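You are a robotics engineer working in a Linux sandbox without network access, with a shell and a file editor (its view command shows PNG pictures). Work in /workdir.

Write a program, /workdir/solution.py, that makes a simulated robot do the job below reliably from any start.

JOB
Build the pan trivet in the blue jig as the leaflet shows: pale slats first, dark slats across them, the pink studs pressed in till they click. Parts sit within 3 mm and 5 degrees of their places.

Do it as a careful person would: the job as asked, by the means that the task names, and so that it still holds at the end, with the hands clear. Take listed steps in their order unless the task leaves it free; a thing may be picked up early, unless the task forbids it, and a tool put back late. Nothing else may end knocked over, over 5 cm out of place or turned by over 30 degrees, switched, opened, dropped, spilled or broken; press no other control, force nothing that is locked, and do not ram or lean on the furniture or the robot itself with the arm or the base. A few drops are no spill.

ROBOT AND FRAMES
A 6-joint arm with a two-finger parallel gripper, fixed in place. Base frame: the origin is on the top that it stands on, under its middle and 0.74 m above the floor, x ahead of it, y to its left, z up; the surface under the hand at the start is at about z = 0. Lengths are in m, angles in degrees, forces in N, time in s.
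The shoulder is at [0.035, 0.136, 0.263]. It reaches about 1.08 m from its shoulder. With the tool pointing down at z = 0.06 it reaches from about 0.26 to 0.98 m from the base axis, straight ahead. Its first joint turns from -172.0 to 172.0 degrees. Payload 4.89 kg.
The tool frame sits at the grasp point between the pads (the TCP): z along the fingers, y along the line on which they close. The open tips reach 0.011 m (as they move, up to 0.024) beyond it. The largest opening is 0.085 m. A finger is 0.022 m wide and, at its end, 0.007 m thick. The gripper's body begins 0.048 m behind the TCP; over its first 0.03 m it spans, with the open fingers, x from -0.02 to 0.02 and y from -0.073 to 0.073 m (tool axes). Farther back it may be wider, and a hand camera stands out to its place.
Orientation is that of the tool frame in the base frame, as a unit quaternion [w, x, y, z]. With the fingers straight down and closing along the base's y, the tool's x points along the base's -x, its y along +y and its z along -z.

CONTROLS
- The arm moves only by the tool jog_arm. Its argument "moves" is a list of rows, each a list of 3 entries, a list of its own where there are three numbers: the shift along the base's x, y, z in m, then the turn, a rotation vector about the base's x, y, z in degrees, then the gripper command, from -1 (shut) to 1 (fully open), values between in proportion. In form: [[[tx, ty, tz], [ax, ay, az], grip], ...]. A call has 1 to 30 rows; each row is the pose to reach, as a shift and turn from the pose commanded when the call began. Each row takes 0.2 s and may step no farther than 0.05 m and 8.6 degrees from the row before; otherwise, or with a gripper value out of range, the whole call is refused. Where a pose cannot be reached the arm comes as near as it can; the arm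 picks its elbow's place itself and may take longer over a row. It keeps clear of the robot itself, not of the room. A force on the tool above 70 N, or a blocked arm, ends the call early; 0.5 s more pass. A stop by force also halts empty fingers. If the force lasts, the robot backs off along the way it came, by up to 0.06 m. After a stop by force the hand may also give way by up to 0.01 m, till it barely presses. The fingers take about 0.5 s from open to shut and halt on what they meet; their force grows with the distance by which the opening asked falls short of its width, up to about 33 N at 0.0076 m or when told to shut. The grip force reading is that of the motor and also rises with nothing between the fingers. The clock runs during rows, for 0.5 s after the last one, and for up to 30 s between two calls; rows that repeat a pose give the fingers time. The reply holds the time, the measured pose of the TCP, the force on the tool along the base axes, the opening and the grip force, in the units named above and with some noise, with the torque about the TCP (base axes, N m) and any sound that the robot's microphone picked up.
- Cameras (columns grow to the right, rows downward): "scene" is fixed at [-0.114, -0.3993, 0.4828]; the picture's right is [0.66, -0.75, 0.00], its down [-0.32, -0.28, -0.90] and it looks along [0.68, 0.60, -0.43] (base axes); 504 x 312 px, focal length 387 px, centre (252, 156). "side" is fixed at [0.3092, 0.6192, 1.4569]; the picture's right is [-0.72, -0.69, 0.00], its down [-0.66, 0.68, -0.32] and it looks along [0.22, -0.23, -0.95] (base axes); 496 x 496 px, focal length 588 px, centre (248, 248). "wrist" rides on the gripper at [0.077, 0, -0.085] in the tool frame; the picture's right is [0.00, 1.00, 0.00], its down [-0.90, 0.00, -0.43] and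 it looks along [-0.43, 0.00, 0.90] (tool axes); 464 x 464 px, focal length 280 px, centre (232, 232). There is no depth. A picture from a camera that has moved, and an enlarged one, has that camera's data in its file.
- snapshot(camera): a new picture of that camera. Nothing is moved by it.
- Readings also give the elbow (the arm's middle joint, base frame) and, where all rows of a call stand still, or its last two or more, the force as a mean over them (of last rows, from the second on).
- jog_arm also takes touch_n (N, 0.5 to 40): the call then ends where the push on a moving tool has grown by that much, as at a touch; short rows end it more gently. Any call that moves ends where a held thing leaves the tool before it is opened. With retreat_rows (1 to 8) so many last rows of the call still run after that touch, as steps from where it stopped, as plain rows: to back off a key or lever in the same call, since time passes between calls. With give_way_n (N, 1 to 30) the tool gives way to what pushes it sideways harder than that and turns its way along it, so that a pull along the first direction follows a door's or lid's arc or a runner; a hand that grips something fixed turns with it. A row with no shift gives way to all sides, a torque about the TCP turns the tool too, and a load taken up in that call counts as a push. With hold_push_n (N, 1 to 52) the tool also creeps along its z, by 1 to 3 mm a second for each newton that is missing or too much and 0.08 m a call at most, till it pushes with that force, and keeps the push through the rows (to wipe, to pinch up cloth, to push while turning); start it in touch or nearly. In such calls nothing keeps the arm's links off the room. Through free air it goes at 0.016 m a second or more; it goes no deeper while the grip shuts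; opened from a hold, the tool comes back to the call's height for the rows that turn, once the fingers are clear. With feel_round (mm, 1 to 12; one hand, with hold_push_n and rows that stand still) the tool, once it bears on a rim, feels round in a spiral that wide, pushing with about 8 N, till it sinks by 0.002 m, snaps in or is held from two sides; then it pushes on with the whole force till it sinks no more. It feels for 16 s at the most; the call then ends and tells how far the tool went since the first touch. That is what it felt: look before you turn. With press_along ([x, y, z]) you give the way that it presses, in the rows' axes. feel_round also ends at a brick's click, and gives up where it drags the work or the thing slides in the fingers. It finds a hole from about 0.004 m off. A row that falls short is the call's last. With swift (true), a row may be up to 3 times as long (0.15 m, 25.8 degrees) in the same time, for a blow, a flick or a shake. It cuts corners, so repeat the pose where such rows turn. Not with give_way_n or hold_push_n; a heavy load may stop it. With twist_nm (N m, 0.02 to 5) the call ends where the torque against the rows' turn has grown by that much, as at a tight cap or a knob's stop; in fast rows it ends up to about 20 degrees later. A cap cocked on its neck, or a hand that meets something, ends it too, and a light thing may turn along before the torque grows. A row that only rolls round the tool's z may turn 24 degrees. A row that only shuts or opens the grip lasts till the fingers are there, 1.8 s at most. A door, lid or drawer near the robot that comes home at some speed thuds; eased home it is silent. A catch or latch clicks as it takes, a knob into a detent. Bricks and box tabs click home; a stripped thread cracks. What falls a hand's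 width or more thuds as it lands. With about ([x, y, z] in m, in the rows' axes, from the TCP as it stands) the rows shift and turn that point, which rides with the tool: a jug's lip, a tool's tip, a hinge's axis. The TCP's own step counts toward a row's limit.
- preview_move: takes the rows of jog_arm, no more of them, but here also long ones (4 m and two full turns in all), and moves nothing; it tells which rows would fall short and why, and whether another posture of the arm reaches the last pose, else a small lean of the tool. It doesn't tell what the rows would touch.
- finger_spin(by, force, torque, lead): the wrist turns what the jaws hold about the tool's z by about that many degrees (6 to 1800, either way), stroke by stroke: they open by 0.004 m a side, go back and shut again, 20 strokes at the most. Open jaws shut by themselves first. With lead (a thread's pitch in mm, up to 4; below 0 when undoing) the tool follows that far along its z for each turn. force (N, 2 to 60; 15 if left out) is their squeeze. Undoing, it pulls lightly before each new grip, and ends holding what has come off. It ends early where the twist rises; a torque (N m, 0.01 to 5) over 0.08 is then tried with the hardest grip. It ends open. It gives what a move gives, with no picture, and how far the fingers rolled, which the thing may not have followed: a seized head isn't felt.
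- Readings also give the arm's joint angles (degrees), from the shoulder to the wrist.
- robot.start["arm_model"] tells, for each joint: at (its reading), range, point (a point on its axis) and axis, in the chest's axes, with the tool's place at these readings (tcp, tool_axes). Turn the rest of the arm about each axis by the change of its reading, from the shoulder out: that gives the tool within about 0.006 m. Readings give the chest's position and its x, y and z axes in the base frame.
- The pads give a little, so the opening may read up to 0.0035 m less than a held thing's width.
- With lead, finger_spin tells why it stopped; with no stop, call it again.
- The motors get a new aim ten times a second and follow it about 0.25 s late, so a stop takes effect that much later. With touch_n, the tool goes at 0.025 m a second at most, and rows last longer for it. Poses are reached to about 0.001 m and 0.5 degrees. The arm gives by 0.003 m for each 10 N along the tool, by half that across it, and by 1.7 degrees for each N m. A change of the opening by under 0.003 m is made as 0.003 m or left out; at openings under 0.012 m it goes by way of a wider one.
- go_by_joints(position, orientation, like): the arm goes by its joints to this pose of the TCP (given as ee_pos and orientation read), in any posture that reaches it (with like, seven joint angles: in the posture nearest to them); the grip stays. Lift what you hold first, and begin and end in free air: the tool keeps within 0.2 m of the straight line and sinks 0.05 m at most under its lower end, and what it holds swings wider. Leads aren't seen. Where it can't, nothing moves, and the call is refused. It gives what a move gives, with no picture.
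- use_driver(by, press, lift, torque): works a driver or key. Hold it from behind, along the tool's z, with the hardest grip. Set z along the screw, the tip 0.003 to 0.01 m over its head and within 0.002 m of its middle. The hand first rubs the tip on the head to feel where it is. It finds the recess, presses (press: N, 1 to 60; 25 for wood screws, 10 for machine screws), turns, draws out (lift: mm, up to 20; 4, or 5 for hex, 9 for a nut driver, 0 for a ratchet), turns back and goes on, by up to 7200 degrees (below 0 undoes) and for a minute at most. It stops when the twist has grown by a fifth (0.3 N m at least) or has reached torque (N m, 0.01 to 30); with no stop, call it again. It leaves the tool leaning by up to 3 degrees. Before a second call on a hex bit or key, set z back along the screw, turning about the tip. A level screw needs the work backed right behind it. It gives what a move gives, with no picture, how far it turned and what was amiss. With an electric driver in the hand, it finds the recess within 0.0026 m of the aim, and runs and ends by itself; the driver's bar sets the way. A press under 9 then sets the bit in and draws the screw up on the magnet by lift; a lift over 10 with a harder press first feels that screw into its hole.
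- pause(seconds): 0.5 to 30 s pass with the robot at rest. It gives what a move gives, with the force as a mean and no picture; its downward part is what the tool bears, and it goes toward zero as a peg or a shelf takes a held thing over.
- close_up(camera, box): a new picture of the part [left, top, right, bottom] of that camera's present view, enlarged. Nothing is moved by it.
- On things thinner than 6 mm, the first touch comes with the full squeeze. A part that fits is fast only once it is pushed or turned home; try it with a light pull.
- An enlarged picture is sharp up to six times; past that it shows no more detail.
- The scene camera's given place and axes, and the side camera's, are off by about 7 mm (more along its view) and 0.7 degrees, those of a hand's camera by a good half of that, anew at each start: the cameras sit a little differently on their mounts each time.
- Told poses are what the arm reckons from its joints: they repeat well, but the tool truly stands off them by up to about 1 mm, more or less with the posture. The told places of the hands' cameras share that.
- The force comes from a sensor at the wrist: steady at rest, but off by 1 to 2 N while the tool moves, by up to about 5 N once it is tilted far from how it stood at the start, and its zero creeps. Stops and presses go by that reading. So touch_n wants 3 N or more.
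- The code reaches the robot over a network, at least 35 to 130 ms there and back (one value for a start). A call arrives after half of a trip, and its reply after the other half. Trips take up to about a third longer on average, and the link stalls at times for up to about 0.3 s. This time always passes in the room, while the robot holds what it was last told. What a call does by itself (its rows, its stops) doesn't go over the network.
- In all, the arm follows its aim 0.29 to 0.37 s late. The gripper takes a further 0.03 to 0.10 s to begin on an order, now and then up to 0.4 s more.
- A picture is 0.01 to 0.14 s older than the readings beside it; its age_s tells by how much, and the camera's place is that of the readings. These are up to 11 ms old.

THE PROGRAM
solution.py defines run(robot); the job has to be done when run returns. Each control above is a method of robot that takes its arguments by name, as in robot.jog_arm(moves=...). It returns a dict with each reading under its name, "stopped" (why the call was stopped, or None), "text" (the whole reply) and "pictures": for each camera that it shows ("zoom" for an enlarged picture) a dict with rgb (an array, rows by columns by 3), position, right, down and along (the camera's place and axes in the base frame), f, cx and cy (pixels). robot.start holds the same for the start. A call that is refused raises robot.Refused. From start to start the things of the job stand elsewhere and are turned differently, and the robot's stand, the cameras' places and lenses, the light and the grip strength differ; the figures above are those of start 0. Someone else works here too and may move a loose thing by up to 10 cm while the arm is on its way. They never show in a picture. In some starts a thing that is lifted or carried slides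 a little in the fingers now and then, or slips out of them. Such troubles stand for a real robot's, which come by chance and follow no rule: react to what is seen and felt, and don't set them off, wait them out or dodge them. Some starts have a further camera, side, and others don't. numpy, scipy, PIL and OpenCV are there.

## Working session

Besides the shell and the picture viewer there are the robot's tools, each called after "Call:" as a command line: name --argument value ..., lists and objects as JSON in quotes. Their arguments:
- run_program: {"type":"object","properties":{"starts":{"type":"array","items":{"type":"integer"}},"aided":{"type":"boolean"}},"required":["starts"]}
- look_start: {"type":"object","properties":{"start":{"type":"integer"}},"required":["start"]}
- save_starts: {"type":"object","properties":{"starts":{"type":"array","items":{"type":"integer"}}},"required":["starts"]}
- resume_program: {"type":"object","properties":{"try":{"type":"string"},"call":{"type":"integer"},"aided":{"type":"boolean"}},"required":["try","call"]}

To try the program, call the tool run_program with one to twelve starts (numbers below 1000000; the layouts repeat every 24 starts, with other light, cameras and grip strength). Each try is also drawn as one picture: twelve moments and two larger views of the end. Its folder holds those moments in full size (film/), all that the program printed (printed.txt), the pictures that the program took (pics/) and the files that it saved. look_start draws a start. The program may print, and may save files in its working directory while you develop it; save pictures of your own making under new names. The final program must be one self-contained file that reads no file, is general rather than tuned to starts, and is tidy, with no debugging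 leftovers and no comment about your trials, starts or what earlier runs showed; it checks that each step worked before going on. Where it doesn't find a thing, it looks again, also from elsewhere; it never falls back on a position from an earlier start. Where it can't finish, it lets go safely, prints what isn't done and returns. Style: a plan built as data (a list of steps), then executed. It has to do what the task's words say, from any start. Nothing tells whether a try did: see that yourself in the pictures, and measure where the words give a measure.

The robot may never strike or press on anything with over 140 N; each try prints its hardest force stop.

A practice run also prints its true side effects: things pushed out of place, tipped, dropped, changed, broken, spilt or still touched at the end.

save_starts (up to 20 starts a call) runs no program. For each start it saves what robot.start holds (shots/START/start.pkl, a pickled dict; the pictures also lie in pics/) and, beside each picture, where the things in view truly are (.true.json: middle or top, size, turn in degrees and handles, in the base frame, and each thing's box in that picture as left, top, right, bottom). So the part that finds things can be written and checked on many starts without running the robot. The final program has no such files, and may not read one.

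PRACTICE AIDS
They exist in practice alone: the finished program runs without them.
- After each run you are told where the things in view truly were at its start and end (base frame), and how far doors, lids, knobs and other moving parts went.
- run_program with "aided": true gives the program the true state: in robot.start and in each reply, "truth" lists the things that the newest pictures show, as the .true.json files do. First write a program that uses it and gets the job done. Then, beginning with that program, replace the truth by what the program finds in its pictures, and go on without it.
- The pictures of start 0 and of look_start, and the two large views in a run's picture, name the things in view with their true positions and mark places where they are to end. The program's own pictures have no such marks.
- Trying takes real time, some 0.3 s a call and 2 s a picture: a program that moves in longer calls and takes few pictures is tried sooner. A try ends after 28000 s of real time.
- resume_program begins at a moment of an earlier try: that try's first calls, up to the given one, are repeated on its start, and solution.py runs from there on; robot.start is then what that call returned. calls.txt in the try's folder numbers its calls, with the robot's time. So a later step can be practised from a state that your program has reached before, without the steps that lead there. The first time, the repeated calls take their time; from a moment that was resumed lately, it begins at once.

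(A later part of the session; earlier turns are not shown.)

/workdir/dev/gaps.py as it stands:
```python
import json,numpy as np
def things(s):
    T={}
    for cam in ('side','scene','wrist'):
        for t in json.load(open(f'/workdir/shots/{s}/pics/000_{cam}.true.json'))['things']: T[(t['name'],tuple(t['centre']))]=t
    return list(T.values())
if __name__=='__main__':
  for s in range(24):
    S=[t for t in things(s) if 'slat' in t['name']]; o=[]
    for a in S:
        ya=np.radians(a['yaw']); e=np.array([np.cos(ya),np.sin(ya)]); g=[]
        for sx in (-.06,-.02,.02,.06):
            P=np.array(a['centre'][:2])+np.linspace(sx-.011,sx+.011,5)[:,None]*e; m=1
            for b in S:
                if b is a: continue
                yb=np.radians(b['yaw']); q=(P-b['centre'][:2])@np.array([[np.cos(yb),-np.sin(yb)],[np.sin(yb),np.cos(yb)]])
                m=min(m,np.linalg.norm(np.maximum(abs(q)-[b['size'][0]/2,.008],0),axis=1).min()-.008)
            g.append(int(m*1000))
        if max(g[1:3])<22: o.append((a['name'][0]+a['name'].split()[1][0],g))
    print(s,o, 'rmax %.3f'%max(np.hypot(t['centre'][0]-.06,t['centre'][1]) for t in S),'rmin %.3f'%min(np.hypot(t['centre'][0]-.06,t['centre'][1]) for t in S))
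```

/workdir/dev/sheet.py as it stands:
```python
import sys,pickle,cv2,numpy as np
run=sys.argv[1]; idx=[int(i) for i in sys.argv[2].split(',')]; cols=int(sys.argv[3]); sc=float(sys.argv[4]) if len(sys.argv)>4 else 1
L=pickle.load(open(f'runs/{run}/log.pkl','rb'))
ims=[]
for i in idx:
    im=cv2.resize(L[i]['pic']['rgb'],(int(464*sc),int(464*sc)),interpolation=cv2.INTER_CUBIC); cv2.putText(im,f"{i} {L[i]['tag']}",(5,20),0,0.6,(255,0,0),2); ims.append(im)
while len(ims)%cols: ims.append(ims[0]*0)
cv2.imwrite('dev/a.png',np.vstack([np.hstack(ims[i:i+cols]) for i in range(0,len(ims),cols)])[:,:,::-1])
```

```bash
cd /workdir; cat dev/fitjig2.py; cat solution.py; ls shots/0 shots/0/pics; cat shots/0/pics/000_wrist.true.json | head -c 3000
```

```text
import sys; sys.path.insert(0,'dev')
from vis0 import *
from scipy.optimize import least_squares
np.set_printoptions(precision=2,suppress=True,linewidth=150)
L=pickle.load(open('runs/004_start22/log.pkl','rb'))
L5=pickle.load(open('runs/005_start22/log.pkl','rb'))
L8=pickle.load(open('runs/008_start22/log.pkl','rb'))
A=[L8[i] for i in (0,1,2,3,4,5,6,7,8,11,13,14)]
for name,LL,free in (('all',A+[L5[i] for i in (0,1,2,3,4,6,7)]+L[:6],1),('8',A,1),('8',A[:7],0),('8',A[3:10],0),('5',[L5[i] for i in (0,1,2,3,4,6,7)],0),('4',[L[i] for i in (0,1,2,3,4,5,6,8)],0)):
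 for usep in (0,1):
  V=[View(l['pic'],l['p'] if usep else None) for l in LL]
  x=np.r_[0.5915,-0.1875,np.radians(-45.),0.2412,0.2112,0.012,0.0,0.002,0.0012,-0.002,-0.005,0.005,0.0,0.002]
  x0=x.copy()
  def pts(x,U,v):
    R=rot([0,0,x[2]]); r=x[13]
    P=np.stack([U[:,0]*(x[3]/2-r),U[:,1]*(x[4]/2-r),U[:,0]*0+x[5]-r],1)
    cl=(v.c-[x[0],x[1],0])@R; out=np.c_[np.trunc(U[:,:2]),0*U[:,0]]; T=np.cross(out,[0,0,1])
    n=np.cross(P-cl,T); n/=np.linalg.norm(n,axis=1,keepdims=True); n*=np.sign((n*out).sum(1))[:,None]
    return (P+r*n)@R.T+[x[0],x[1],0]
  for reach in (10,10,6,3,2,2):
    M=[]
    for v in V:
        v.mount(x[7:13]); U=[];T=[]; R=rot([0,0,x[2]]); cl=(v.c-[x[0],x[1],0])@R
        for ax in(0,1):
            for sg in(-1,1):
                if sg*cl[ax]>x[3+ax]/2: continue
                for t in np.linspace(-.95,.95,60):
                    u=[0,0,1]; u[ax]=sg; u[1-ax]=t; U.append(u); T.append(R[:,1-ax])
        U=np.array(U,float); uv,n,w=match(v,pts(x,U,v),np.array(T),reach*(2 if v.f>300 else 1))
        ok=(w>12)&((uv[:,1]<265)|((abs(uv[:,0]-226)<90)&(uv[:,1]<410))|(v.f>300))
        M.append((v,U[ok],uv[ok],n[ok]))
    def res(x):
        o=[]
        for v,U,uv,n in M:
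            v.mount(x[7:13]); o.append(((v.project(pts(x,U,v))-uv)*n).sum(1)*280/v.f)
        return o
    x=least_squares(lambda x:np.concatenate(res(x)+[(x-x0)[[6]]*1e3,(x-x0)[[3,4,13]]*(1 if free else 1e4)]),x,loss='cauchy',f_scale=0.3,x_scale=0.001).x
  print(name,usep,x[:2]*1000,np.degrees(x[2]).round(2),x[3:6]*1000,x[7:10]*1000,np.degrees(x[10:13]),round(x[13]*1000,2))
  print('    ',np.array([np.median(abs(r)) for r in res(x)]))
import sys; sys.path.insert(0,'/workdir/dev')
from lib0 import *
def run(robot):
    a=Arm(robot)
    def err(tag,p,R): print(tag,np.round((a.p-p)*1000,1),np.round(Ro.from_matrix(a.R@R.T).as_rotvec(degrees=True),2))
    for p,R in (([0.6,-0.2,0.12],down(45)),([0.55,-0.25,0.1],down(-45)),([0.62,-0.15,0.1],down(-45,-30))):
        p=np.array(p); a.go(p,R,hold=0); err('go',p,R)
        for i in range(3): a.last=robot.pause(seconds=0.5); err(' pause',p,R)
        for i in range(4): a.go(p,R,hold=0); err(' corr',p,R)
        a.last=robot.pause(seconds=1); err(' pause',p,R)
        for i in range(6): a.last=robot.jog_arm(moves=[[[0.0003*(1 if i<3 else -1),0,0],[0,0,0],1]]); err(' step',p,R)
        for i in range(2): a.last=robot.jog_arm(moves=[[[0,0,0],[0,0,0],1]]); err(' zero',p,R)
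        for i in range(4): a.last=robot.jog_arm(moves=[[[0,0,-0.005*(1 if i<2 else -1)],[0,0,0],1]]); err(' z',p,R)
shots/0:
pics
start.pkl

shots/0/pics:
000_scene.json
000_scene.png
000_scene.true.json
000_side.json
000_side.png
000_side.true.json
000_wrist.json
000_wrist.png
000_wrist.true.json
{"time_s": 0.0, "things": [{"name": "long pale slat", "centre": [0.787, 0.313, 0.011], "size": [0.21, 0.016, 0.022], "yaw": -51.0, "tilt": 0, "foot_top_z": [0.0, 0.022], "box": [238, 277, 337, 345]}, {"name": "short pale slat", "centre": [0.819, 0.356, 0.011], "size": [0.13, 0.016, 0.022], "yaw": -47.0, "tilt": 0, "foot_top_z": [0.0, 0.022], "box": [275, 301, 336, 349]}, {"name": "long pale slat", "centre": [0.859, 0.379, 0.011], "size": [0.21, 0.016, 0.022], "yaw": -49.0, "tilt": 0, "foot_top_z": [0.0, 0.022], "box": [269, 319, 343, 372]}, {"name": "long pale slat", "centre": [0.843, 0.603, 0.011], "size": [0.21, 0.016, 0.022], "yaw": 141.0, "tilt": 0, "foot_top_z": [0.0, 0.022], "box": [417, 302, 464, 347]}, {"name": "short pale slat", "centre": [0.903, 0.441, 0.011], "size": [0.13, 0.016, 0.022], "yaw": -24.0, "tilt": 0, "foot_top_z": [0.0, 0.022], "box": [321, 341, 353, 382]}, {"name": "short dark slat", "centre": [0.525, 0.074, 0.011], "size": [0.13, 0.016, 0.022], "yaw": -50.0, "tilt": 0, "foot_top_z": [0.0, 0.022], "box": [100, 139, 172, 207]}, {"name": "long dark slat", "centre": [0.511, 0.019, 0.011], "size": [0.21, 0.016, 0.022], "yaw": -48.0, "tilt": 0, "foot_top_z": [0.0, 0.022], "box": [47, 108, 150, 216]}, {"name": "long dark slat", "centre": [0.489, -0.028, 0.011], "size": [0.21, 0.016, 0.022], "yaw": -40.0, "tilt": 0, "foot_top_z": [0.0, 0.022], "box": [20, 80, 105, 208]}, {"name": "short dark slat", "centre": [0.405, -0.024, 0.011], "size": [0.13, 0.016, 0.022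], "yaw": -54.0, "tilt": 0, "foot_top_z": [0.0, 0.022], "box": [4, 39, 88, 120]}, {"name": "long dark slat", "centre": [0.363, -0.058, 0.011], "size": [0.21, 0.016, 0.022], "yaw": -50.0, "tilt": 0, "foot_top_z": [0.0, 0.022], "box": [0, 0, 52, 69]}, {"name": "silicone stud", "centre": [0.742, 0.58, 0.008], "size": [0.015, 0.015, 0.018], "yaw": -143.0, "tilt": 90, "foot_top_z": [0.0, 0.015], "box": [427, 288, 439, 298]}, {"name": "silicone stud", "centre": [0.631, 0.467, 0.008], "size": [0.015, 0.015, 0.018], "yaw": -47.0, "tilt": 90, "foot_top_z": [0.0, 0.015], "box": [379, 231, 392, 242]}, {"name": "silicone stud", "centre": [0.78, 0.256, 0.008], "size": [0.015, 0.015, 0.018], "yaw": 166.0, "tilt": 90, "foot_top_z": [0.0, 0.015], "box": [249, 304, 258, 314]}, {"name": "silicone stud", "centre": [0.576, 0.337, 0.008], "size": [0.015, 0.015, 0.018], "yaw": 177.0, "tilt": 90, "foot_top_z": [0.0, 0.015], "box": [304, 200, 315, 213]}, {"name": "silicone stud", "centre": [0.379, 0.082, 0.008], "size": [0.015, 0.015, 0.018], "yaw": 103.0, "tilt": 90, "foot_top_z": [0.0, 0.015], "box": [116, 51, 133, 67]}, {"name": "silicone stud", "centre": [0.356, -0.164, 0.008], "size": [0.015, 0.015, 0.018], "yaw": -13.0, "tilt": 90, "foot_top_z": [0.0, 0.015]}]}
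```

View /workdir/start0/pics/000_side.png

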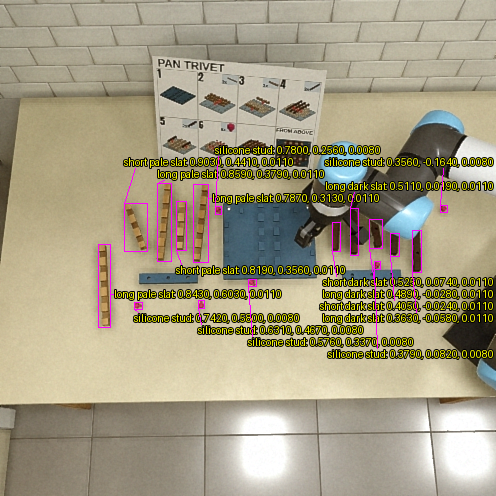

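View /workdir/start0/pics/000_scene.png

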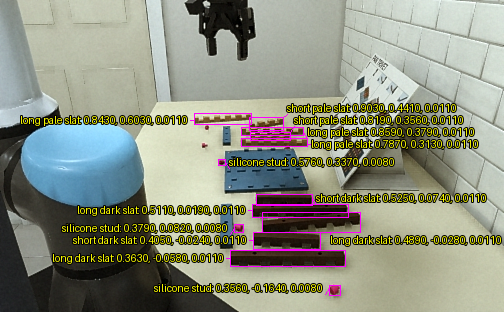

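```bash
cd /workdir; python3 - <<'E'
import pickle
for r in ('004_start22','005_start22','008_start22','006_start4'):
    L=pickle.load(open(f'runs/{r}/log.pkl','rb'))
    print(r,[(i,l['tag']) for i,l in enumerate(L)])
s=pickle.load(open('shots/0/start.pkl','rb'))
print(s.keys()); print(s['text'][:1500]); print({k:(list(v.keys())) for k,v in s['pictures'].items()})
E
python3 dev/sheet.py 004_start22 0,2,6,8,10,12 3 1
```

```text
004_start22 [(0, 'jig'), (1, 'jig'), (2, 'jig'), (3, 'jig'), (4, 'jig'), (5, 'jig'), (6, 'pale'), (7, 'palez'), (8, 'pale'), (9, 'palez'), (10, 'stud'), (11, 'stud'), (12, 'rack'), (13, 'rack'), (14, 'dark'), (15, 'darkz'), (16, 'dark'), (17, 'darkz'), (18, 'scene')]
005_start22 [(0, 'cal'), (1, 'cal'), (2, 'cal'), (3, 'cal'), (4, 'cal'), (5, 'mid'), (6, 'y75'), (7, 'corner'), (8, 'lowview'), (9, 'lowview'), (10, 'shut'), (11, 'g'), (12, 'scene'), (13, 'scene'), (14, 'g'), (15, 'scene'), (16, 'scene'), (17, 'g'), (18, 'scene'), (19, 'scene')]
008_start22 [(0, 'cal'), (1, 'cal'), (2, 'cal'), (3, 'cal'), (4, 'cal'), (5, 'cal'), (6, 'cal'), (7, 'cal'), (8, 'cal'), (9, 'cal'), (10, 'cal'), (11, 'cal'), (12, 'mid'), (13, 'corner'), (14, 'corner')]
006_start4 [(0, 'scene'), (1, 'base'), (2, 'base'), (3, 'base')]
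dict_keys(['stopped', 'text', 'time_s', 'ee_pos', 'orientation', 'force', 'ft_torque', 'gripper_width', 'grip_force', 'joint angles', 'elbow', 'chest position', 'chest axes', 'pictures', 'arm_model'])
time_s: 0.0
ee_pos: [0.4977, 0.2176, 0.3377]
orientation: [0.0, -0.001, 1.0, 0.0]
force: [0.0, 0.0, 0.0]
ft_torque: [0.0, 0.0, 0.0]
gripper_width: 0.0851
grip_force: 0.0
joint angles: [10.5, -0.9, 0.0, 106.9, 106.0, 90.0, 10.4]
elbow: [0.0519, 0.0063, 0.6881]
chest position: [-0.0001, 0.0, 0.263]
chest axes: [[1.0, 0.0, 0.0], [0.0, 1.0, 0.0], [0.0, 0.0, 1.0]]
{'scene': ['position', 'right', 'down', 'along', 'f', 'cx', 'cy', 'age_s', 'rgb'], 'wrist': ['position', 'right', 'down', 'along', 'f', 'cx', 'cy', 'age_s', 'rgb'], 'side': ['position', 'right', 'down', 'along', 'f', 'cx', 'cy', 'age_s', 'rgb']}
```

View /workdir/dev/a.png

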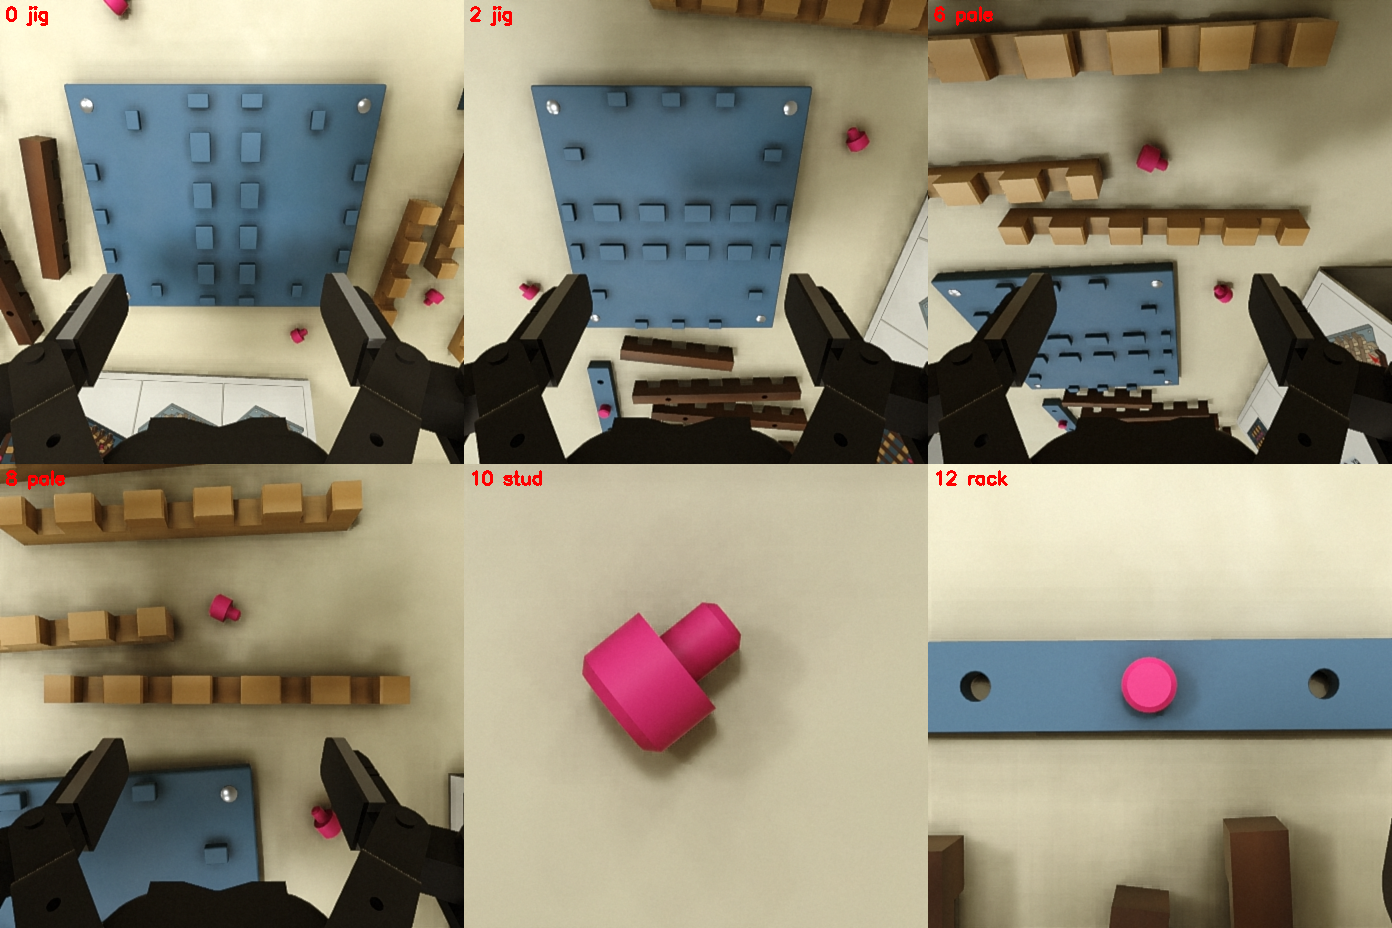

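```bash
mkdir -p /workdir/dev/src; cd /workdir/dev/src
cat > a_geom.py <<'E'
"""Builds the pan trivet in its jig: pale slats, dark slats across them, then the studs.

The job is a list of steps (PLAN). Everything is found with the wrist camera, whose mounting
error is first measured on the jig. Poses are 4 x 4 matrices in the base frame, in metres;
the sizes of the parts and of the hand are written in millimetres.
"""
import itertools
from dataclasses import dataclass, field

import cv2
import numpy as np
from scipy.optimize import least_squares
from scipy.sparse.csgraph import dijkstra
from scipy.spatial.transform import Rotation

MM = 0.001
UP = np.array([0.0, 0.0, 1.0])
DOWN = np.diag([-1.0, 1.0, -1.0, 1.0])


class Trouble(Exception):
    """A step did not work; the message says what was seen or felt."""


# ---------------------------------------------------------------- geometry

def shift(x=0.0, y=0.0, z=0.0):
    """Translation(s) by so many millimetres."""
    offset = np.stack(np.broadcast_arrays(x, y, z), -1) * MM
    return frame(np.eye(3), offset)


def turn(axis, degrees):
    """Rotation(s) about the axis 'x', 'y' or 'z'."""
    return frame(rotation(np.radians(degrees)[..., None] * np.eye(3)["xyz".index(axis)]), np.zeros(3))


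def rotation(vector):
    vector = np.asarray(vector, float)
    return Rotation.from_rotvec(vector.reshape(-1, 3)).as_matrix().reshape(vector.shape + (3,))


def rotation_vector(matrix):
    return Rotation.from_matrix(matrix.reshape(-1, 3, 3)).as_rotvec().reshape(matrix.shape[:-1])


def frame(axes, origin):
    pose = np.zeros(np.broadcast_shapes(np.shape(axes)[:-2], np.shape(origin)[:-1]) + (4, 4))
    pose[..., :3, :3], pose[..., :3, 3], pose[..., 3, 3] = axes, origin, 1.0
    return pose


def nudge(six):
    """A small motion given as three shifts (mm) and a rotation vector (degrees)."""
    return frame(rotation(np.radians(six[3:])), np.asarray(six[:3]) * MM)


def moved(pose, offset):
    return frame(pose[..., :3, :3], pose[..., :3, 3] + offset)


def place(pose, points):
    return points @ pose[:3, :3].T + pose[:3, 3]


def heading(pose):
    return np.degrees(np.arctan2(pose[..., 1, 0], pose[..., 0, 0]))


def length(vector):
    return np.linalg.norm(vector, axis=-1)


def unit(vector):
    return vector / (length(vector)[..., None] + 1e-12)


def dot(a, b):
    return (a * b).sum(-1)


def wrap(degrees):
    return (degrees + 180.0) % 360.0 - 180.0


def distance(a, b):
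    return length(a[..., :3, 3] - b[..., :3, 3])


def angle(a, b):
    return np.degrees(np.arccos(np.clip(((a[..., :3, :3] * b[..., :3, :3]).sum((-1, -2)) - 1) / 2, -1, 1)))


def grid(*axes):
    """Every combination of the values, as one flat array for each argument."""
    return [a.ravel().astype(float) for a in np.meshgrid(*axes, indexing="ij")]


inv = np.linalg.inv


@dataclass
class Boxes:
    """Oriented boxes: frames (..., n, 4, 4) at their middles and half sizes (n, 3)."""
    frames: np.ndarray
    halves: np.ndarray

    @staticmethod
    def of(*spans):
        """From rows of (x0, x1, y0, y1, z0, z1) in millimetres."""
        spans = np.array(spans, float).reshape(-1, 3, 2)
        return Boxes(shift(*spans.mean(2).T), np.abs(spans[..., 1] - spans[..., 0]) * MM / 2)

    def at(self, pose):
        return Boxes(pose[..., None, :, :] @ self.frames, self.halves)

    def grown(self, millimetres):
        return Boxes(self.frames, self.halves + millimetres * MM)

    def __add__(self, other):
        return Boxes(np.concatenate([self.frames, other.frames], -3), np.concatenate([self.halves, other.halves]))

    def corners(self):
        signs = np.array(list(itertools.product((-1, 1), repeat=3)))
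        return np.array([place(f, signs * h) for f, h in zip(self.frames, self.halves)])

    def extents(self):
        return (np.abs(self.frames[..., :3, :3]) @ self.halves[..., None])[..., 0]

    def gap(self, fixed, cap=0.03):
        """For each of the m placings (m, n, 4, 4): the least gap to the fixed boxes, at most cap."""
        apart = np.abs(self.frames[:, :, None, :3, 3] - fixed.frames[:, :3, 3])
        m, i, j = np.nonzero((apart - self.extents()[:, :, None] - fixed.extents()).max(-1) < cap)
        one, two, a, b = self.frames[m, i], fixed.frames[j], self.halves[i], fixed.halves[j]
        r = one[:, :3, :3].swapaxes(1, 2) @ two[:, :3, :3]
        t = np.einsum("nji,nj->ni", one[:, :3, :3], two[:, :3, 3] - one[:, :3, 3])
        q, u, v = np.abs(r), [1, 2, 0], [2, 0, 1]
        own = np.abs(t) - a - np.einsum("nij,nj->ni", q, b)
        other = np.abs(np.einsum("ni,nij->nj", t, r)) - b - np.einsum("ni,nij->nj", a, q)
        crossed = (np.abs(t[:, v, None] * r[:, u] - t[:, u, None] * r[:, v])
                   - a[:, u, None] * q[:, v] - a[:, v, None] * q[:, u]
                   - b[:, None, u] * q[:, :, v] - b[:, None, v] * q[:, :, u])
        crossed = np.where(q < 0.999, crossed / np.sqrt(np.maximum(1 - r * r, 1e-6)), -1.0)
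        gaps = np.full(len(self.frames), cap)
        np.minimum.at(gaps, m, np.hstack([own, other, crossed.reshape(-1, 9)]).max(1))
        return gaps
E
cat > b_arm.py <<'E'


# ---------------------------------------------------------------- the arm

SHOULDER = np.array([0.06, 0.0, 0.263])
UPPER_ARM, FOREARM, SIDE_STEP, WRIST_STEP, TOOL_LENGTH = 0.425, 0.392, 0.134, 0.1, 0.2421
JOINT_LIMITS = np.array([[-104, 160], [-85, 105], [12, 155], [-58, 265], [22, 158], [-171, 171]])
STAND = Boxes.of((-120, 155, -210, 140, 60, 100), (-20, 140, -80, 80, 0, 340), (-120, -62, -203, -145, 60, 520))
FULL_OPENING = 85.0


def fingertip(opening):
    """How far the fingers reach beyond the TCP at this opening (mm)."""
    return np.interp(opening, [0, 20, 40, 60, 85], [23.7, 23.7, 22.5, 19.5, 11.0])


def hand_boxes(opening):
    """The hand in the tool frame; the parts far from the fingertips are padded."""
    half, tip = opening / 2, fingertip(opening)
    fingers = [span for s in (-1, 1) for span in (
        (-11, 11, s * half, s * (half + 7), -14, tip), (-8, 8, s * half, s * (half + 14), -14, tip - 7))]
    return Boxes.of(*fingers, (-20, 20, -half - 32, half + 32, -50, -12), (-22, 22, -74, 74, -95, -40),
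                    (-41, 41, -41, 41, -150, -80), (-57, -32, -19, 19, -125, -77), (32, 102, -18, 18, -120, -77))


def solve_arm(poses):
    """Joint angles (n, 6), whether each pose is in reach, and boxes round the arm's links."""
    tool = poses[:, :3, 2]
    wrist = poses[:, :3, 3] - TOOL_LENGTH * tool - SHOULDER
    radius = length(wrist[:, :2])
    q1 = np.arctan2(wrist[:, 1], wrist[:, 0]) - np.arcsin(np.minimum(SIDE_STEP / radius, 1))
    out = np.stack([np.cos(q1), np.sin(q1), 0 * q1], 1)
    side = np.cross(UP, out)
    q5 = np.arccos(np.clip(dot(tool, side), -1, 1))
    step = unit(np.cross(tool, side))
    a, b = dot(wrist - WRIST_STEP * step, out), (wrist - WRIST_STEP * step)[:, 2]
    bend = (a * a + b * b - UPPER_ARM ** 2 - FOREARM ** 2) / (2 * UPPER_ARM * FOREARM)
    q3 = np.arccos(np.clip(bend, -1, 1))
    q2 = np.arctan2(a, b) - np.arctan2(FOREARM * np.sin(q3), UPPER_ARM + FOREARM * np.cos(q3))
    q4 = q2 + q3 + np.pi / 2 - np.arctan2(dot(step, out), step[:, 2])
    q6 = np.arctan2(-dot(poses[:, :3, 0], np.cross(tool, step)), -dot(poses[:, :3, 0], step))
    joints = np.degrees(np.stack([q1, q2, q3, q4, q5, q6], 1))
    in_reach = ((joints > JOINT_LIMITS[:, 0]) & (joints < JOINT_LIMITS[:, 1])).all(1) & (radius > SIDE_STEP + 0.03)
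    upper = np.sin(q2)[:, None] * out + np.cos(q2)[:, None] * UP
    elbow = SHOULDER + UPPER_ARM * upper
    end = SHOULDER + a[:, None] * out + b[:, None] * UP
    links = [(elbow - 0.2 * upper + SIDE_STEP * side, upper, side, (0.29, 0.08, 0.075)),
             ((elbow + end) / 2, unit(end - elbow), side, (0.25, 0.06, 0.06)),
             (end + 0.06 * side, side, step, (0.125, 0.065, 0.055)),
             (SHOULDER + wrist + 0.025 * tool, tool, step, (0.09, 0.06, 0.05))]
    frames = [frame(np.stack([x, y, np.cross(x, y)], -1), middle) for middle, x, y, _ in links]
    return joints, in_reach, Boxes(np.stack(frames, 1), np.array([link[3] for link in links]))


def clearance(poses, tool, obstacles):
    """The least gap of the tool's boxes and the arm's links at each pose; -1 where out of reach."""
    _, in_reach, links = solve_arm(poses)
    gaps = np.full(len(poses), -1.0)
    if in_reach.any():
        hand = tool.at(poses[in_reach])
        links = Boxes(links.frames[in_reach], links.halves)
        wrist = Boxes(links.frames[:, 2:], links.halves[2:])
        gaps[in_reach] = np.minimum((hand + links).gap(obstacles), (hand + wrist).gap(STAND.grown(12)))
    return gaps


def lean_and_spin(pose):
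    """Splits an orientation into a lean away from straight down and a spin about the vertical."""
    axis = np.cross(-UP, pose[:3, 2])
    lean = unit(axis) * np.arctan2(length(axis), -pose[2, 2])
    return lean, heading(rotation(-lean) @ pose[:3, :3] @ DOWN[:3, :3])


def line(start, goal, step=0.04, swing=7.5):
    """Poses along the straight way to the goal, spinning the way that the last joint allows."""
    (lean0, spin0), (lean1, spin1) = lean_and_spin(start), lean_and_spin(goal)
    change = np.diff(solve_arm(np.array([start, goal]))[0], axis=0)[0]
    spin = change[0] - change[5] + wrap(spin1 - spin0 - change[0] + change[5])
    turning = abs(spin) + np.degrees(length(lean1 - lean0))
    count = int(np.ceil(max(distance(start, goal) / step, turning / swing, 1)))
    t = np.arange(1, count + 1)[:, None] / count
    axes = rotation(lean0 + t * (lean1 - lean0)) @ (turn("z", spin0 + t[:, 0] * spin) @ DOWN)[:, :3, :3]
    return frame(axes, start[:3, 3] + t * (goal[:3, 3] - start[:3, 3]))


def route(start, goal, tool, obstacles, seed=0):
    """Waypoints of a short free way between two poses, or None."""
    ends = np.array([start, goal])
    room = clearance(ends, tool, obstacles)
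    random = np.random.default_rng(seed)
    count = 150
    between = start[:3, 3] + random.uniform(0, 1, (count, 1)) * (goal[:3, 3] - start[:3, 3])
    between += random.uniform([-0.2, -0.2, 0.0], [0.2, 0.2, 0.25], (count, 3)) * random.uniform(0.2, 1, (count, 1))
    halfway = line(start, goal, swing=3)
    upright = turn("z", np.array([lean_and_spin(p)[1] for p in halfway])) @ DOWN
    turned = np.concatenate([halfway, upright])
    vias = np.concatenate([moved(ends, h * UP) for h in (0.03, 0.07, 0.14, 0.25)]
                          + [frame(turned[random.integers(len(turned), size=count), :3, :3], between)])
    nodes = np.concatenate([ends, vias[clearance(vias, tool, obstacles) > 0.02][:45]])
    joints = solve_arm(nodes)[0]
    cost = distance(nodes[:, None], nodes) + 0.001 * np.abs(joints[:, None] - joints).max(-1) + 0.02

    def is_free(i, j):
        poses = line(nodes[i], nodes[j], 0.012, 4)
        needed = np.full(len(poses), 0.015)
        for end, gap in zip(ends, room):
            needed = np.minimum(needed, min(gap - MM, 0.008) + 0.1 * distance(poses, end) if gap > -1 else
                                np.where(distance(poses, end) < 0.03, -2, 1))
        steps = np.diff(solve_arm(np.concatenate([nodes[[i]], poses]))[0], axis=0)
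        return np.abs(steps).max() < 14 and (clearance(poses, tool, obstacles) > needed).all()

    free = set()
    for _ in range(250):
        total, before = dijkstra(cost, indices=0, return_predecessors=True)
        if not np.isfinite(total[1]):
            break
        way = [1]
        while way[0] != 0:
            way.insert(0, before[way[0]])
        for leg in zip(way, way[1:]):
            if leg not in free and not is_free(*leg):
                cost[leg] = np.inf
                break
            free.add(leg)
        else:
            return nodes[way[1:]]
    return None


class Arm:
    """Moves the robot and keeps its latest readings."""

    def __init__(self, robot):
        self.robot = robot
        self.opening = FULL_OPENING
        self.sounds = ""
        self.note(robot.start)
        self.aim = self.pose[:3, :3]

    def note(self, reply):
        self.reply = reply
        w, x, y, z = reply["orientation"]
        self.pose = frame(Rotation.from_quat([x, y, z, w]).as_matrix(), np.array(reply["ee_pos"]))
        self.width = reply["gripper_width"] / MM

    def rows(self, poses):
        """The rows for these poses. The arm aims on a millimetre grid, so it shifts by whole ones."""
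        shifts = np.round(poses[:, :3, 3] - self.pose[:3, 3], 3)
        turns = np.degrees(rotation_vector(poses[:, :3, :3] @ self.aim.T))
        grip = float(np.clip(2 * self.opening / FULL_OPENING - 1, -1, 1))
        return [[s.tolist(), t.tolist(), grip] for s, t in zip(shifts, turns)]

    def follow(self, poses, **options):
        """Runs through the poses; returns why the arm stopped early, or None."""
        swept = np.cumsum(angle(np.concatenate([self.pose[None], poses[:-1]]), poses))
        count = min(29, np.searchsorted(swept, 170))
        rows = self.rows(poses[:count])
        self.note(self.robot.jog_arm(moves=rows + rows[-1:], **options))
        self.aim = poses[len(rows) - 1, :3, :3]
        if angle(self.aim, self.pose) > 0.8:
            self.aim = self.pose[:3, :3]
        if self.reply["stopped"] or count >= len(poses):
            return self.reply["stopped"]
        return self.follow(poses[count:], **options)

    def straight(self, goal, step=0.04, **options):
        return self.follow(line(self.pose, goal, step), **options)

    def grip(self, opening):
        self.opening = opening
        self.follow(frame(self.aim, self.pose[:3, 3])[None])
E
cat > ../build.sh <<'E'
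#!/bin/bash
cd /workdir/dev; cat src/[a-z]_*.py > main.py
E
chmod +x ../build.sh; ../build.sh; cd /workdir; python3 - <<'E'
import sys; sys.path.insert(0,'dev')
from main import *
import pickle,time
for s in (0,5,22):
    st=pickle.load(open(f'shots/{s}/start.pkl','rb'))
    class R: start=st
    a=Arm(R); print(solve_arm(a.pose[None])[0].round(1), st['joint angles'])
A=shift(500,-100,100)@DOWN; B=shift(200,300,100)@turn('z',170)@DOWN
obs=Boxes.of((-2000,2000,-2000,2000,-100,0),(300,400,50,150,0,200))
t=time.time(); w=route(A,B,hand_boxes(30),obs); print(time.time()-t, w[:,:3,3])
E
python3 - <<'E'
import sys; sys.path.insert(0,'/workdir/dev')
from gaps import things
for t in things(22): print(t['name'],t['centre'],t['yaw'],t['tilt'])
E
```

```text
[[ 10.5  -0.9 106.9 106.   90.   10.4]] [10.5, -0.9, 0.0, 106.9, 106.0, 90.0, 10.4]
[[-89.4  15.5  93.9 109.5  90.  -89.4]] [-89.4, 15.5, 0.0, 93.9, 109.5, 90.0, -89.3]
[[-14.4  -4.6 117.3 112.8  89.9 -14.4]] [-14.4, -4.6, 0.0, 117.4, 112.8, 89.9, -14.4]
0.2434389591217041 [[0.47708269 0.01170583 0.21934537]
 [0.4036178  0.15660895 0.29804352]
 [0.33541368 0.25105099 0.18043827]
 [0.2        0.3        0.1       ]]
long pale slat [0.538, -0.003, 0.011] 41.0 0
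short pale slat [0.439, -0.041, 0.011] 45.0 0
long pale slat [0.447, 0.06, 0.011] 43.0 0
long pale slat [0.395, 0.073, 0.011] 46.0 0
short pale slat [0.374, 0.17, 0.011] -130.0 0
short dark slat [0.702, -0.302, 0.011] 36.0 0
long dark slat [0.782, -0.315, 0.011] 47.0 0
long dark slat [0.832, -0.336, 0.011] 38.0 0
short dark slat [0.827, -0.41, 0.011] 45.0 0
long dark slat [0.917, -0.378, 0.011] 43.0 0
silicone stud [0.164, 0.099, 0.008] 91.0 90
silicone stud [0.505, 0.035, 0.008] 15.0 90
silicone stud [0.53, -0.349, 0.008] 177.0 90
silicone stud [0.637, -0.024, 0.008] 174.0 90
silicone stud [0.704, -0.442, 0.013] -45.0 0
silicone stud [0.92, -0.457, 0.008] -40.0 90
```

```bash
cd /workdir; cat > dev/exp.py <<'E'
import sys,pickle; sys.path.insert(0,'/workdir/dev')
from main import *
np.set_printoptions(precision=1,suppress=True,linewidth=170)
LOG=[]
def snap(a,tag,box=None,cam='wrist'):
    r=a.robot.snapshot(camera=cam) if box is None else a.robot.close_up(camera=cam,box=box)
    pic=r['pictures'][cam if box is None else 'zoom']
    LOG.append(dict(tag=tag,pic=pic,p=a.pose[:3,3].copy(),R=a.pose[:3,:3].copy(),w=a.width,truth=r.get('truth')))
    return r
def save(): pickle.dump(LOG,open('log.pkl','wb'))
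def show(a,tag,ref=np.eye(4)):
    r=a.reply; print(tag,(inv(ref)@a.pose)[:3,3]*1000,'F',np.array(r['force']),'w %.1f gf %.0f'%(a.width,r['grip_force']),(r['stopped'] or '')[:60],[l for l in r['text'].split('\n') if 'sound' in l or 'click' in l or 'hear' in l])
TABLE=Boxes.of((-2000,2000,-2000,2000,-100,0))
def goto(a,goal,obs=TABLE):
    w=route(a.pose,goal,hand_boxes(a.opening),obs)
    ps=[];s=a.pose
    for g in w: ps.append(line(s,g)); s=g
    st=a.follow(np.concatenate(ps))
    if st: print('STOP',st)
E
cat > solution.py <<'E'
import sys; sys.path.insert(0,'/workdir/dev')
from exp import *
J=shift(591,-187,0)@turn('z',-45.)
PALE=[((538,-3),41,(0,0)),((447,60),43,(0,40)),((395,73),46,(0,-40)),((439,-41),45,(0,80)),((374,170),50,(0,-80))]
DARK=[((782,-315),47,(0,0)),((832,-336),38,(40,0)),((917,-378),43,(-40,0)),((702,-302),36,(80,0)),((827,-410),45,(-80,0))]
def run(robot):
    a=Arm(robot); obs=TABLE+Boxes.of((-600,600,-300,200,0,45),(-300,300,230,400,0,270)).at(J)
    try:
      for dark,L in enumerate((PALE,DARK)):
        for (x,y),yaw,(X,Y) in L:
            S=shift(x,y,11)@turn('z',float(yaw)); depth=8 if dark else 13
            g=shift(-20,0,11-depth+23.7)@DOWN
            a.opening=30; goto(a,moved(S@g,0.055*UP),obs); snap(a,'pre')
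            a.straight(moved(S@g,0.012*UP)); a.straight(S@g,0.004,touch_n=6); show(a,'down',S)
            a.grip(0); show(a,'grip',S)
            a.straight(moved(S@g,0.06*UP),0.02); show(a,'lift',S)
            T=J@shift(X,Y,23)@turn('z',90.*dark)
            goto(a,moved(T@g,0.03*UP),obs); snap(a,'hover'); show(a,'hover',T@g)
            a.straight(moved(T@g,0.015*UP),0.01)
            a.straight(moved(T@g,-0.002*UP),0.0015,touch_n=12); show(a,'seat',T@g)
            a.grip(26); show(a,'open',T@g)
            a.straight(moved(T@g,0.03*UP),0.02)
            a.grip(0); P=T@shift(0 if dark else 20,0,11+23.7)@DOWN
            a.straight(moved(P,0.01*UP)); a.straight(moved(P,-0.006*UP),0.0015,touch_n=15); show(a,'press',P)
            a.straight(moved(P,0.06*UP))
      a.grip(85); goto(a,J@shift(0,-40,180)@turn('z',90.)@DOWN,obs); snap(a,'end')
    finally: save()
E
```

```text
(no output)
```

Call:
run_program --starts '[22]' --aided true

```text
start 22: the program ran to its end; ended at 283 s after 163 calls; force stops 0; side effects: none; picture: runs/010_start22/film.png
truly, at the start (base frame, m): long pale slat middle [0.538, -0.003, 0.011], turned 41.0 degrees; short pale slat middle [0.439, -0.041, 0.011], turned 45.0 degrees; long pale slat middle [0.447, 0.06, 0.011], turned 43.0 degrees; long pale slat middle [0.395, 0.073, 0.011], turned 46.0 degrees; short pale slat middle [0.374, 0.17, 0.011], turned -130.0 degrees; short dark slat middle [0.702, -0.302, 0.011], turned 36.0 degrees; long dark slat middle [0.782, -0.315, 0.011], turned 47.0 degrees; long dark slat middle [0.832, -0.336, 0.011], turned 38.0 degrees; short dark slat middle [0.827, -0.41, 0.011], turned 45.0 degrees; long dark slat middle [0.917, -0.378, 0.011], turned 43.0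 degrees; silicone stud middle [0.164, 0.099, 0.008], turned 91.0 degrees; silicone stud middle [0.505, 0.035, 0.008], turned 15.0 degrees; silicone stud middle [0.53, -0.349, 0.008], turned 177.0 degrees; silicone stud middle [0.637, -0.024, 0.008], turned 174.0 degrees; silicone stud middle [0.704, -0.442, 0.013], turned -45.0 degrees; silicone stud middle [0.92, -0.457, 0.008], turned -40.0 degrees
truly, at the end (base frame, m): long pale slat middle [0.488, -0.055, 0.011], turned 45.0 degrees; short pale slat middle [0.647, -0.131, 0.023], turned -45.0 degrees; long pale slat middle [0.619, -0.159, 0.023], turned -45.0 degrees; long pale slat middle [0.563, -0.216, 0.023], turned -45.0 degrees; short pale slat middle [0.534, -0.244, 0.023], turned 135.0 degrees; short dark slat middle [0.647, -0.244, 0.023], turned 45.0 degrees; long dark slat middle [0.591, -0.187, 0.023], turned 45.0 degrees; long dark slat middle [0.619, -0.216, 0.023], turned 45.0 degrees; short dark slat middle [0.534, -0.131, 0.023], turned 45.0 degrees; long dark slat middle [0.563, -0.159, 0.023], turned 45.0 degrees; silicone stud middle [0.164, 0.099, 0.008], turned 91.0 degrees; silicone stud middle [0.505, 0.035, 0.008], turned 15.0 degrees; silicone stud middle [0.53, -0.349, 0.008], turned 177.0 degrees; silicone stud middle [0.637, -0.024, 0.008], turned 174.0 degrees; silicone stud middle [0.704, -0.442, 0.013], turned -45.0 degrees; silicone stud middle [0.92, -0.457, 0.008], turned -40.0 degrees
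 33  []
lift [-20.2   0.9  81.1] F [ 0.1  0.  -0.6] w 16.0 gf 33  []
hover [ -0.9  -0.3 -31.1] F [-0.4  0.3 -0.4] w 16.0 gf 33  []
seat [-0.3  0.1 -0.2] F [-2.4  0.7  5.8] w 16.0 gf 33  []
open [-0.3  0.2 -0.1] F [-0.9  0.  -0.2] w 25.8 gf 0  []
press [-0.3  0.2  0.1] F [-0.9 -0.1  1. ] w 0.0 gf 26 stopped in row 12: the force on the tool changed by as much  []
down [-19.8  -0.2  26.4] F [-0.6  0.  -0.1] w 29.9 gf 0  []
grip [-19.9  -0.2  26.4] F [-0.5 -0.2  0.1] w 16.0 gf 33  []
lift [-19.5  -0.5  86.4] F [-0.3  0.  -0.7] w 16.0 gf 33  []
hover [  0.5   0.1 -29.8] F [-0.3  0.  -0.4] w 16.0 gf 33  []
seat [ 0.  -0.4  0.4] F [-1.9  0.4  5.9] w 16.0 gf 33  []
open [ 0.  -0.4  0.5] F [-0.1  0.  -0.1] w 25.8 gf 0  []
press [ 0.8 -0.3  0.4] F [-4.3 -0.8 13.1] w 0.0 gf 23  []
down [-20.3   0.1  26.8] F [-0.4 -0.2  0. ] w 29.9 gf 0  []
grip [-20.3   0.2  26.9] F [-0.4  0.  -0.2] w 16.0 gf 32  []
lift [-20.    0.2  86.5] F [-0.3  0.3 -0.3] w 16.0 gf 33  []
hover [  0.4   0.2 -29.6] F [-0.1  0.2 -0.2] w 16.0 gf 33  []
seat [ 0.4 -0.2  0.1] F [-1.7  0.8  5.6] w 16.0 gf 33  []
open [ 0.4 -0.1  0.1] F [-0.5  0.   0.3] w 25.8 gf 0  []
press [ 0.4 -0.1  0.2] F [-3.9  1.7 12.6] w 0.0 gf 22  []
down [-19.8   0.4  27.2] F [-0.4 -0.1  0.1] w 29.9 gf 0  []
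grip [-19.9   0.5  27.3] F [-0.6  0.   0.4] w 16.0 gf 33  []
lift [-19.9   0.5  66.3] F [-0.6 -0.4 -0.4] w 16.0 gf 33  []
hover [  1.1   0.4 -29.7] F [-0.3 -0.1 -0.3] w 16.0 gf 33  []
seat [ 0.3 -0.5 -1. ] F [-3.2  1.2  8.3] w 16.0 gf 33  []
open [ 0.3 -0.6 -1. ] F [-0.7  0.   0.2] w 25.8 gf 0  []
press [-0.3 -0.5  0.2] F [-0.3  0.   0.7] w 0.0 gf 24 stopped in row 12: the force on the tool changed by as much  []
down [-19.9  -0.3  26.3] F [-0.7 -0.1  0.2] w 29.9 gf 0  []
grip [-19.8  -0.3  26.5] F [-0.5  0.2  0.8] w 16.0 gf 32  []
lift [-19.7   0.3  86.3] F [-0.4  0.2 -0.7] w 16.0 gf 33  []
hover [ -0.3  -0.4 -30. ] F [-0.3 -0.2 -0.3] w 16.0 gf 33  []
seat [0.5 0.1 0.3] F [-0.2  0.5  2.8] w 16.0 gf 33  []
open [0.6 0.2 0.3] F [ 0.2  0.1 -0.2] w 25.8 gf 0  []
press [-0.1 -0.1  0. ] F [-4.4  4.3 12.1] w 0.0 gf 24  []
down [-19.6   0.1  26.6] F [-0.5  0.   0.3] w 29.9 gf 0  []
grip [-19.7   0.1  26.7] F [-0.6 -0.2  0.6] w 16.0 gf 32  []
lift [-19.7   0.4  86.2] F [-0.7 -0.1 -0.6] w 16.0 gf 32  []
hover [  0.4   0.1 -29.7] F [-0.4 -0.4 -0.2] w 16.0 gf 33  []
seat [ 0.4 -0.2 -0.2] F [-2.5  0.1  6.1] w 16.0 gf 32  []
open [ 0.3 -0.3 -0.2] F [-0.6 -0.4 -0.1] w 25.8 gf 0  []
press [0.5 0.4 0.1] F [-4.1  1.5 13.7] w 0.0 gf 23  []
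```

```bash
cd /workdir; head -24 runs/010_start22/printed.txt; head -20 runs/010_start22/calls.txt | cut -c1-200; python3 dev/sheet.py 010_start22 0,1,2,3,10,11,12,13,20 3 1
```

```text
down [-20.3  -0.8  34.5] F [-0.8  0.   1.2] w 29.9 gf 0 stopped in row 3: the force on the tool changed by as much a []
grip [-20.    0.2  34.6] F [-0.6  0.4  2.4] w 0.0 gf 23  []
lift [-20.3   0.   65.5] F [-0.2  0.3  0. ] w 0.0 gf 26 stopped in row 3: the held thing left the tool; the commande []
hover [ -0.1  -0.9 -29.6] F [-0.5  0.1  0.1] w 0.0 gf 26  []
seat [0.4 0.3 2.2] F [-0.1  0.   0.3] w 0.0 gf 26  []
open [0.4 0.3 2.2] F [-0.3  0.   0.3] w 25.8 gf 0  []
press [ 0.1 -0.6  4.9] F [-0.1  0.   0.7] w 0.0 gf 27  []
down [-19.4  -0.3  21.6] F [-0.5  0.1  0. ] w 29.9 gf 0  []
grip [-19.4  -0.3  21.7] F [-0.5  0.   0.7] w 16.0 gf 33  []
lift [-20.5   0.9  81.9] F [-0.2  0.  -0.8] w 16.0 gf 32  []
hover [  0.2   0.7 -29.8] F [-0.5  0.1 -0.5] w 16.0 gf 32  []
seat [-0.6 -0.2 -1.9] F [-1.   0.5  0.5] w 16.0 gf 33 stopped in row 13: the force on the tool changed by as much  []
open [-0.6 -0.2 -1.9] F [-0.4  0.1 -0.3] w 25.8 gf 0  []
press [-0.2  0.3  0.1] F [-3.8 -1.5 12.3] w 0.0 gf 23  []
down [-19.7   0.2  21.8] F [-0.4 -0.3  0. ] w 29.9 gf 0  []
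grip [-19.7   0.2  21.9] F [-0.1 -0.2  0. ] w 16.0 gf 33  []
lift [-19.7  -0.1  81.7] F [-0.4 -0.2 -0.5] w 16.0 gf 33  []
hover [  0.2  -0.1 -29.5] F [-0.7  0.1 -0.4] w 16.0 gf 33  []
seat [-0.1 -0.2  0. ] F [-2.   1.2  5.8] w 16.0 gf 33  []
open [-0.1 -0.2  0. ] F [-0.2  0.  -0.5] w 25.8 gf 0  []
press [-0.1 -0.9  0. ] F [-3.9  2.5 13.6] w 0.0 gf 23  []
down [-19.9  -0.5  21.6] F [-0.3 -0.1  0.2] w 29.9 gf 0  []
grip [-19.9  -0.5  21.9] F [-1.8 -0.2  2.9] w 16.0 gf 33  []
lift [-20.   -0.4  81.8] F [-0.2 -0.2 -0.5] w 16.0 gf 32  []
1 2.2 s jog_arm
2 2.3 s snapshot
3 3.7 s jog_arm
4 4.9 s jog_arm
5 6.3 s jog_arm
6 7.6 s jog_arm
7 11.2 s jog_arm
8 11.3 s snapshot
9 12.7 s jog_arm
10 16.1 s jog_arm
11 17.5 s jog_arm
12 18.9 s jog_arm
13 20.7 s jog_arm
14 22.1 s jog_arm
15 25.3 s jog_arm
16 26.7 s jog_arm
17 30.1 s jog_arm
18 30.2 s snapshot
19 31.6 s jog_arm
20 33.2 s jog_arm
```

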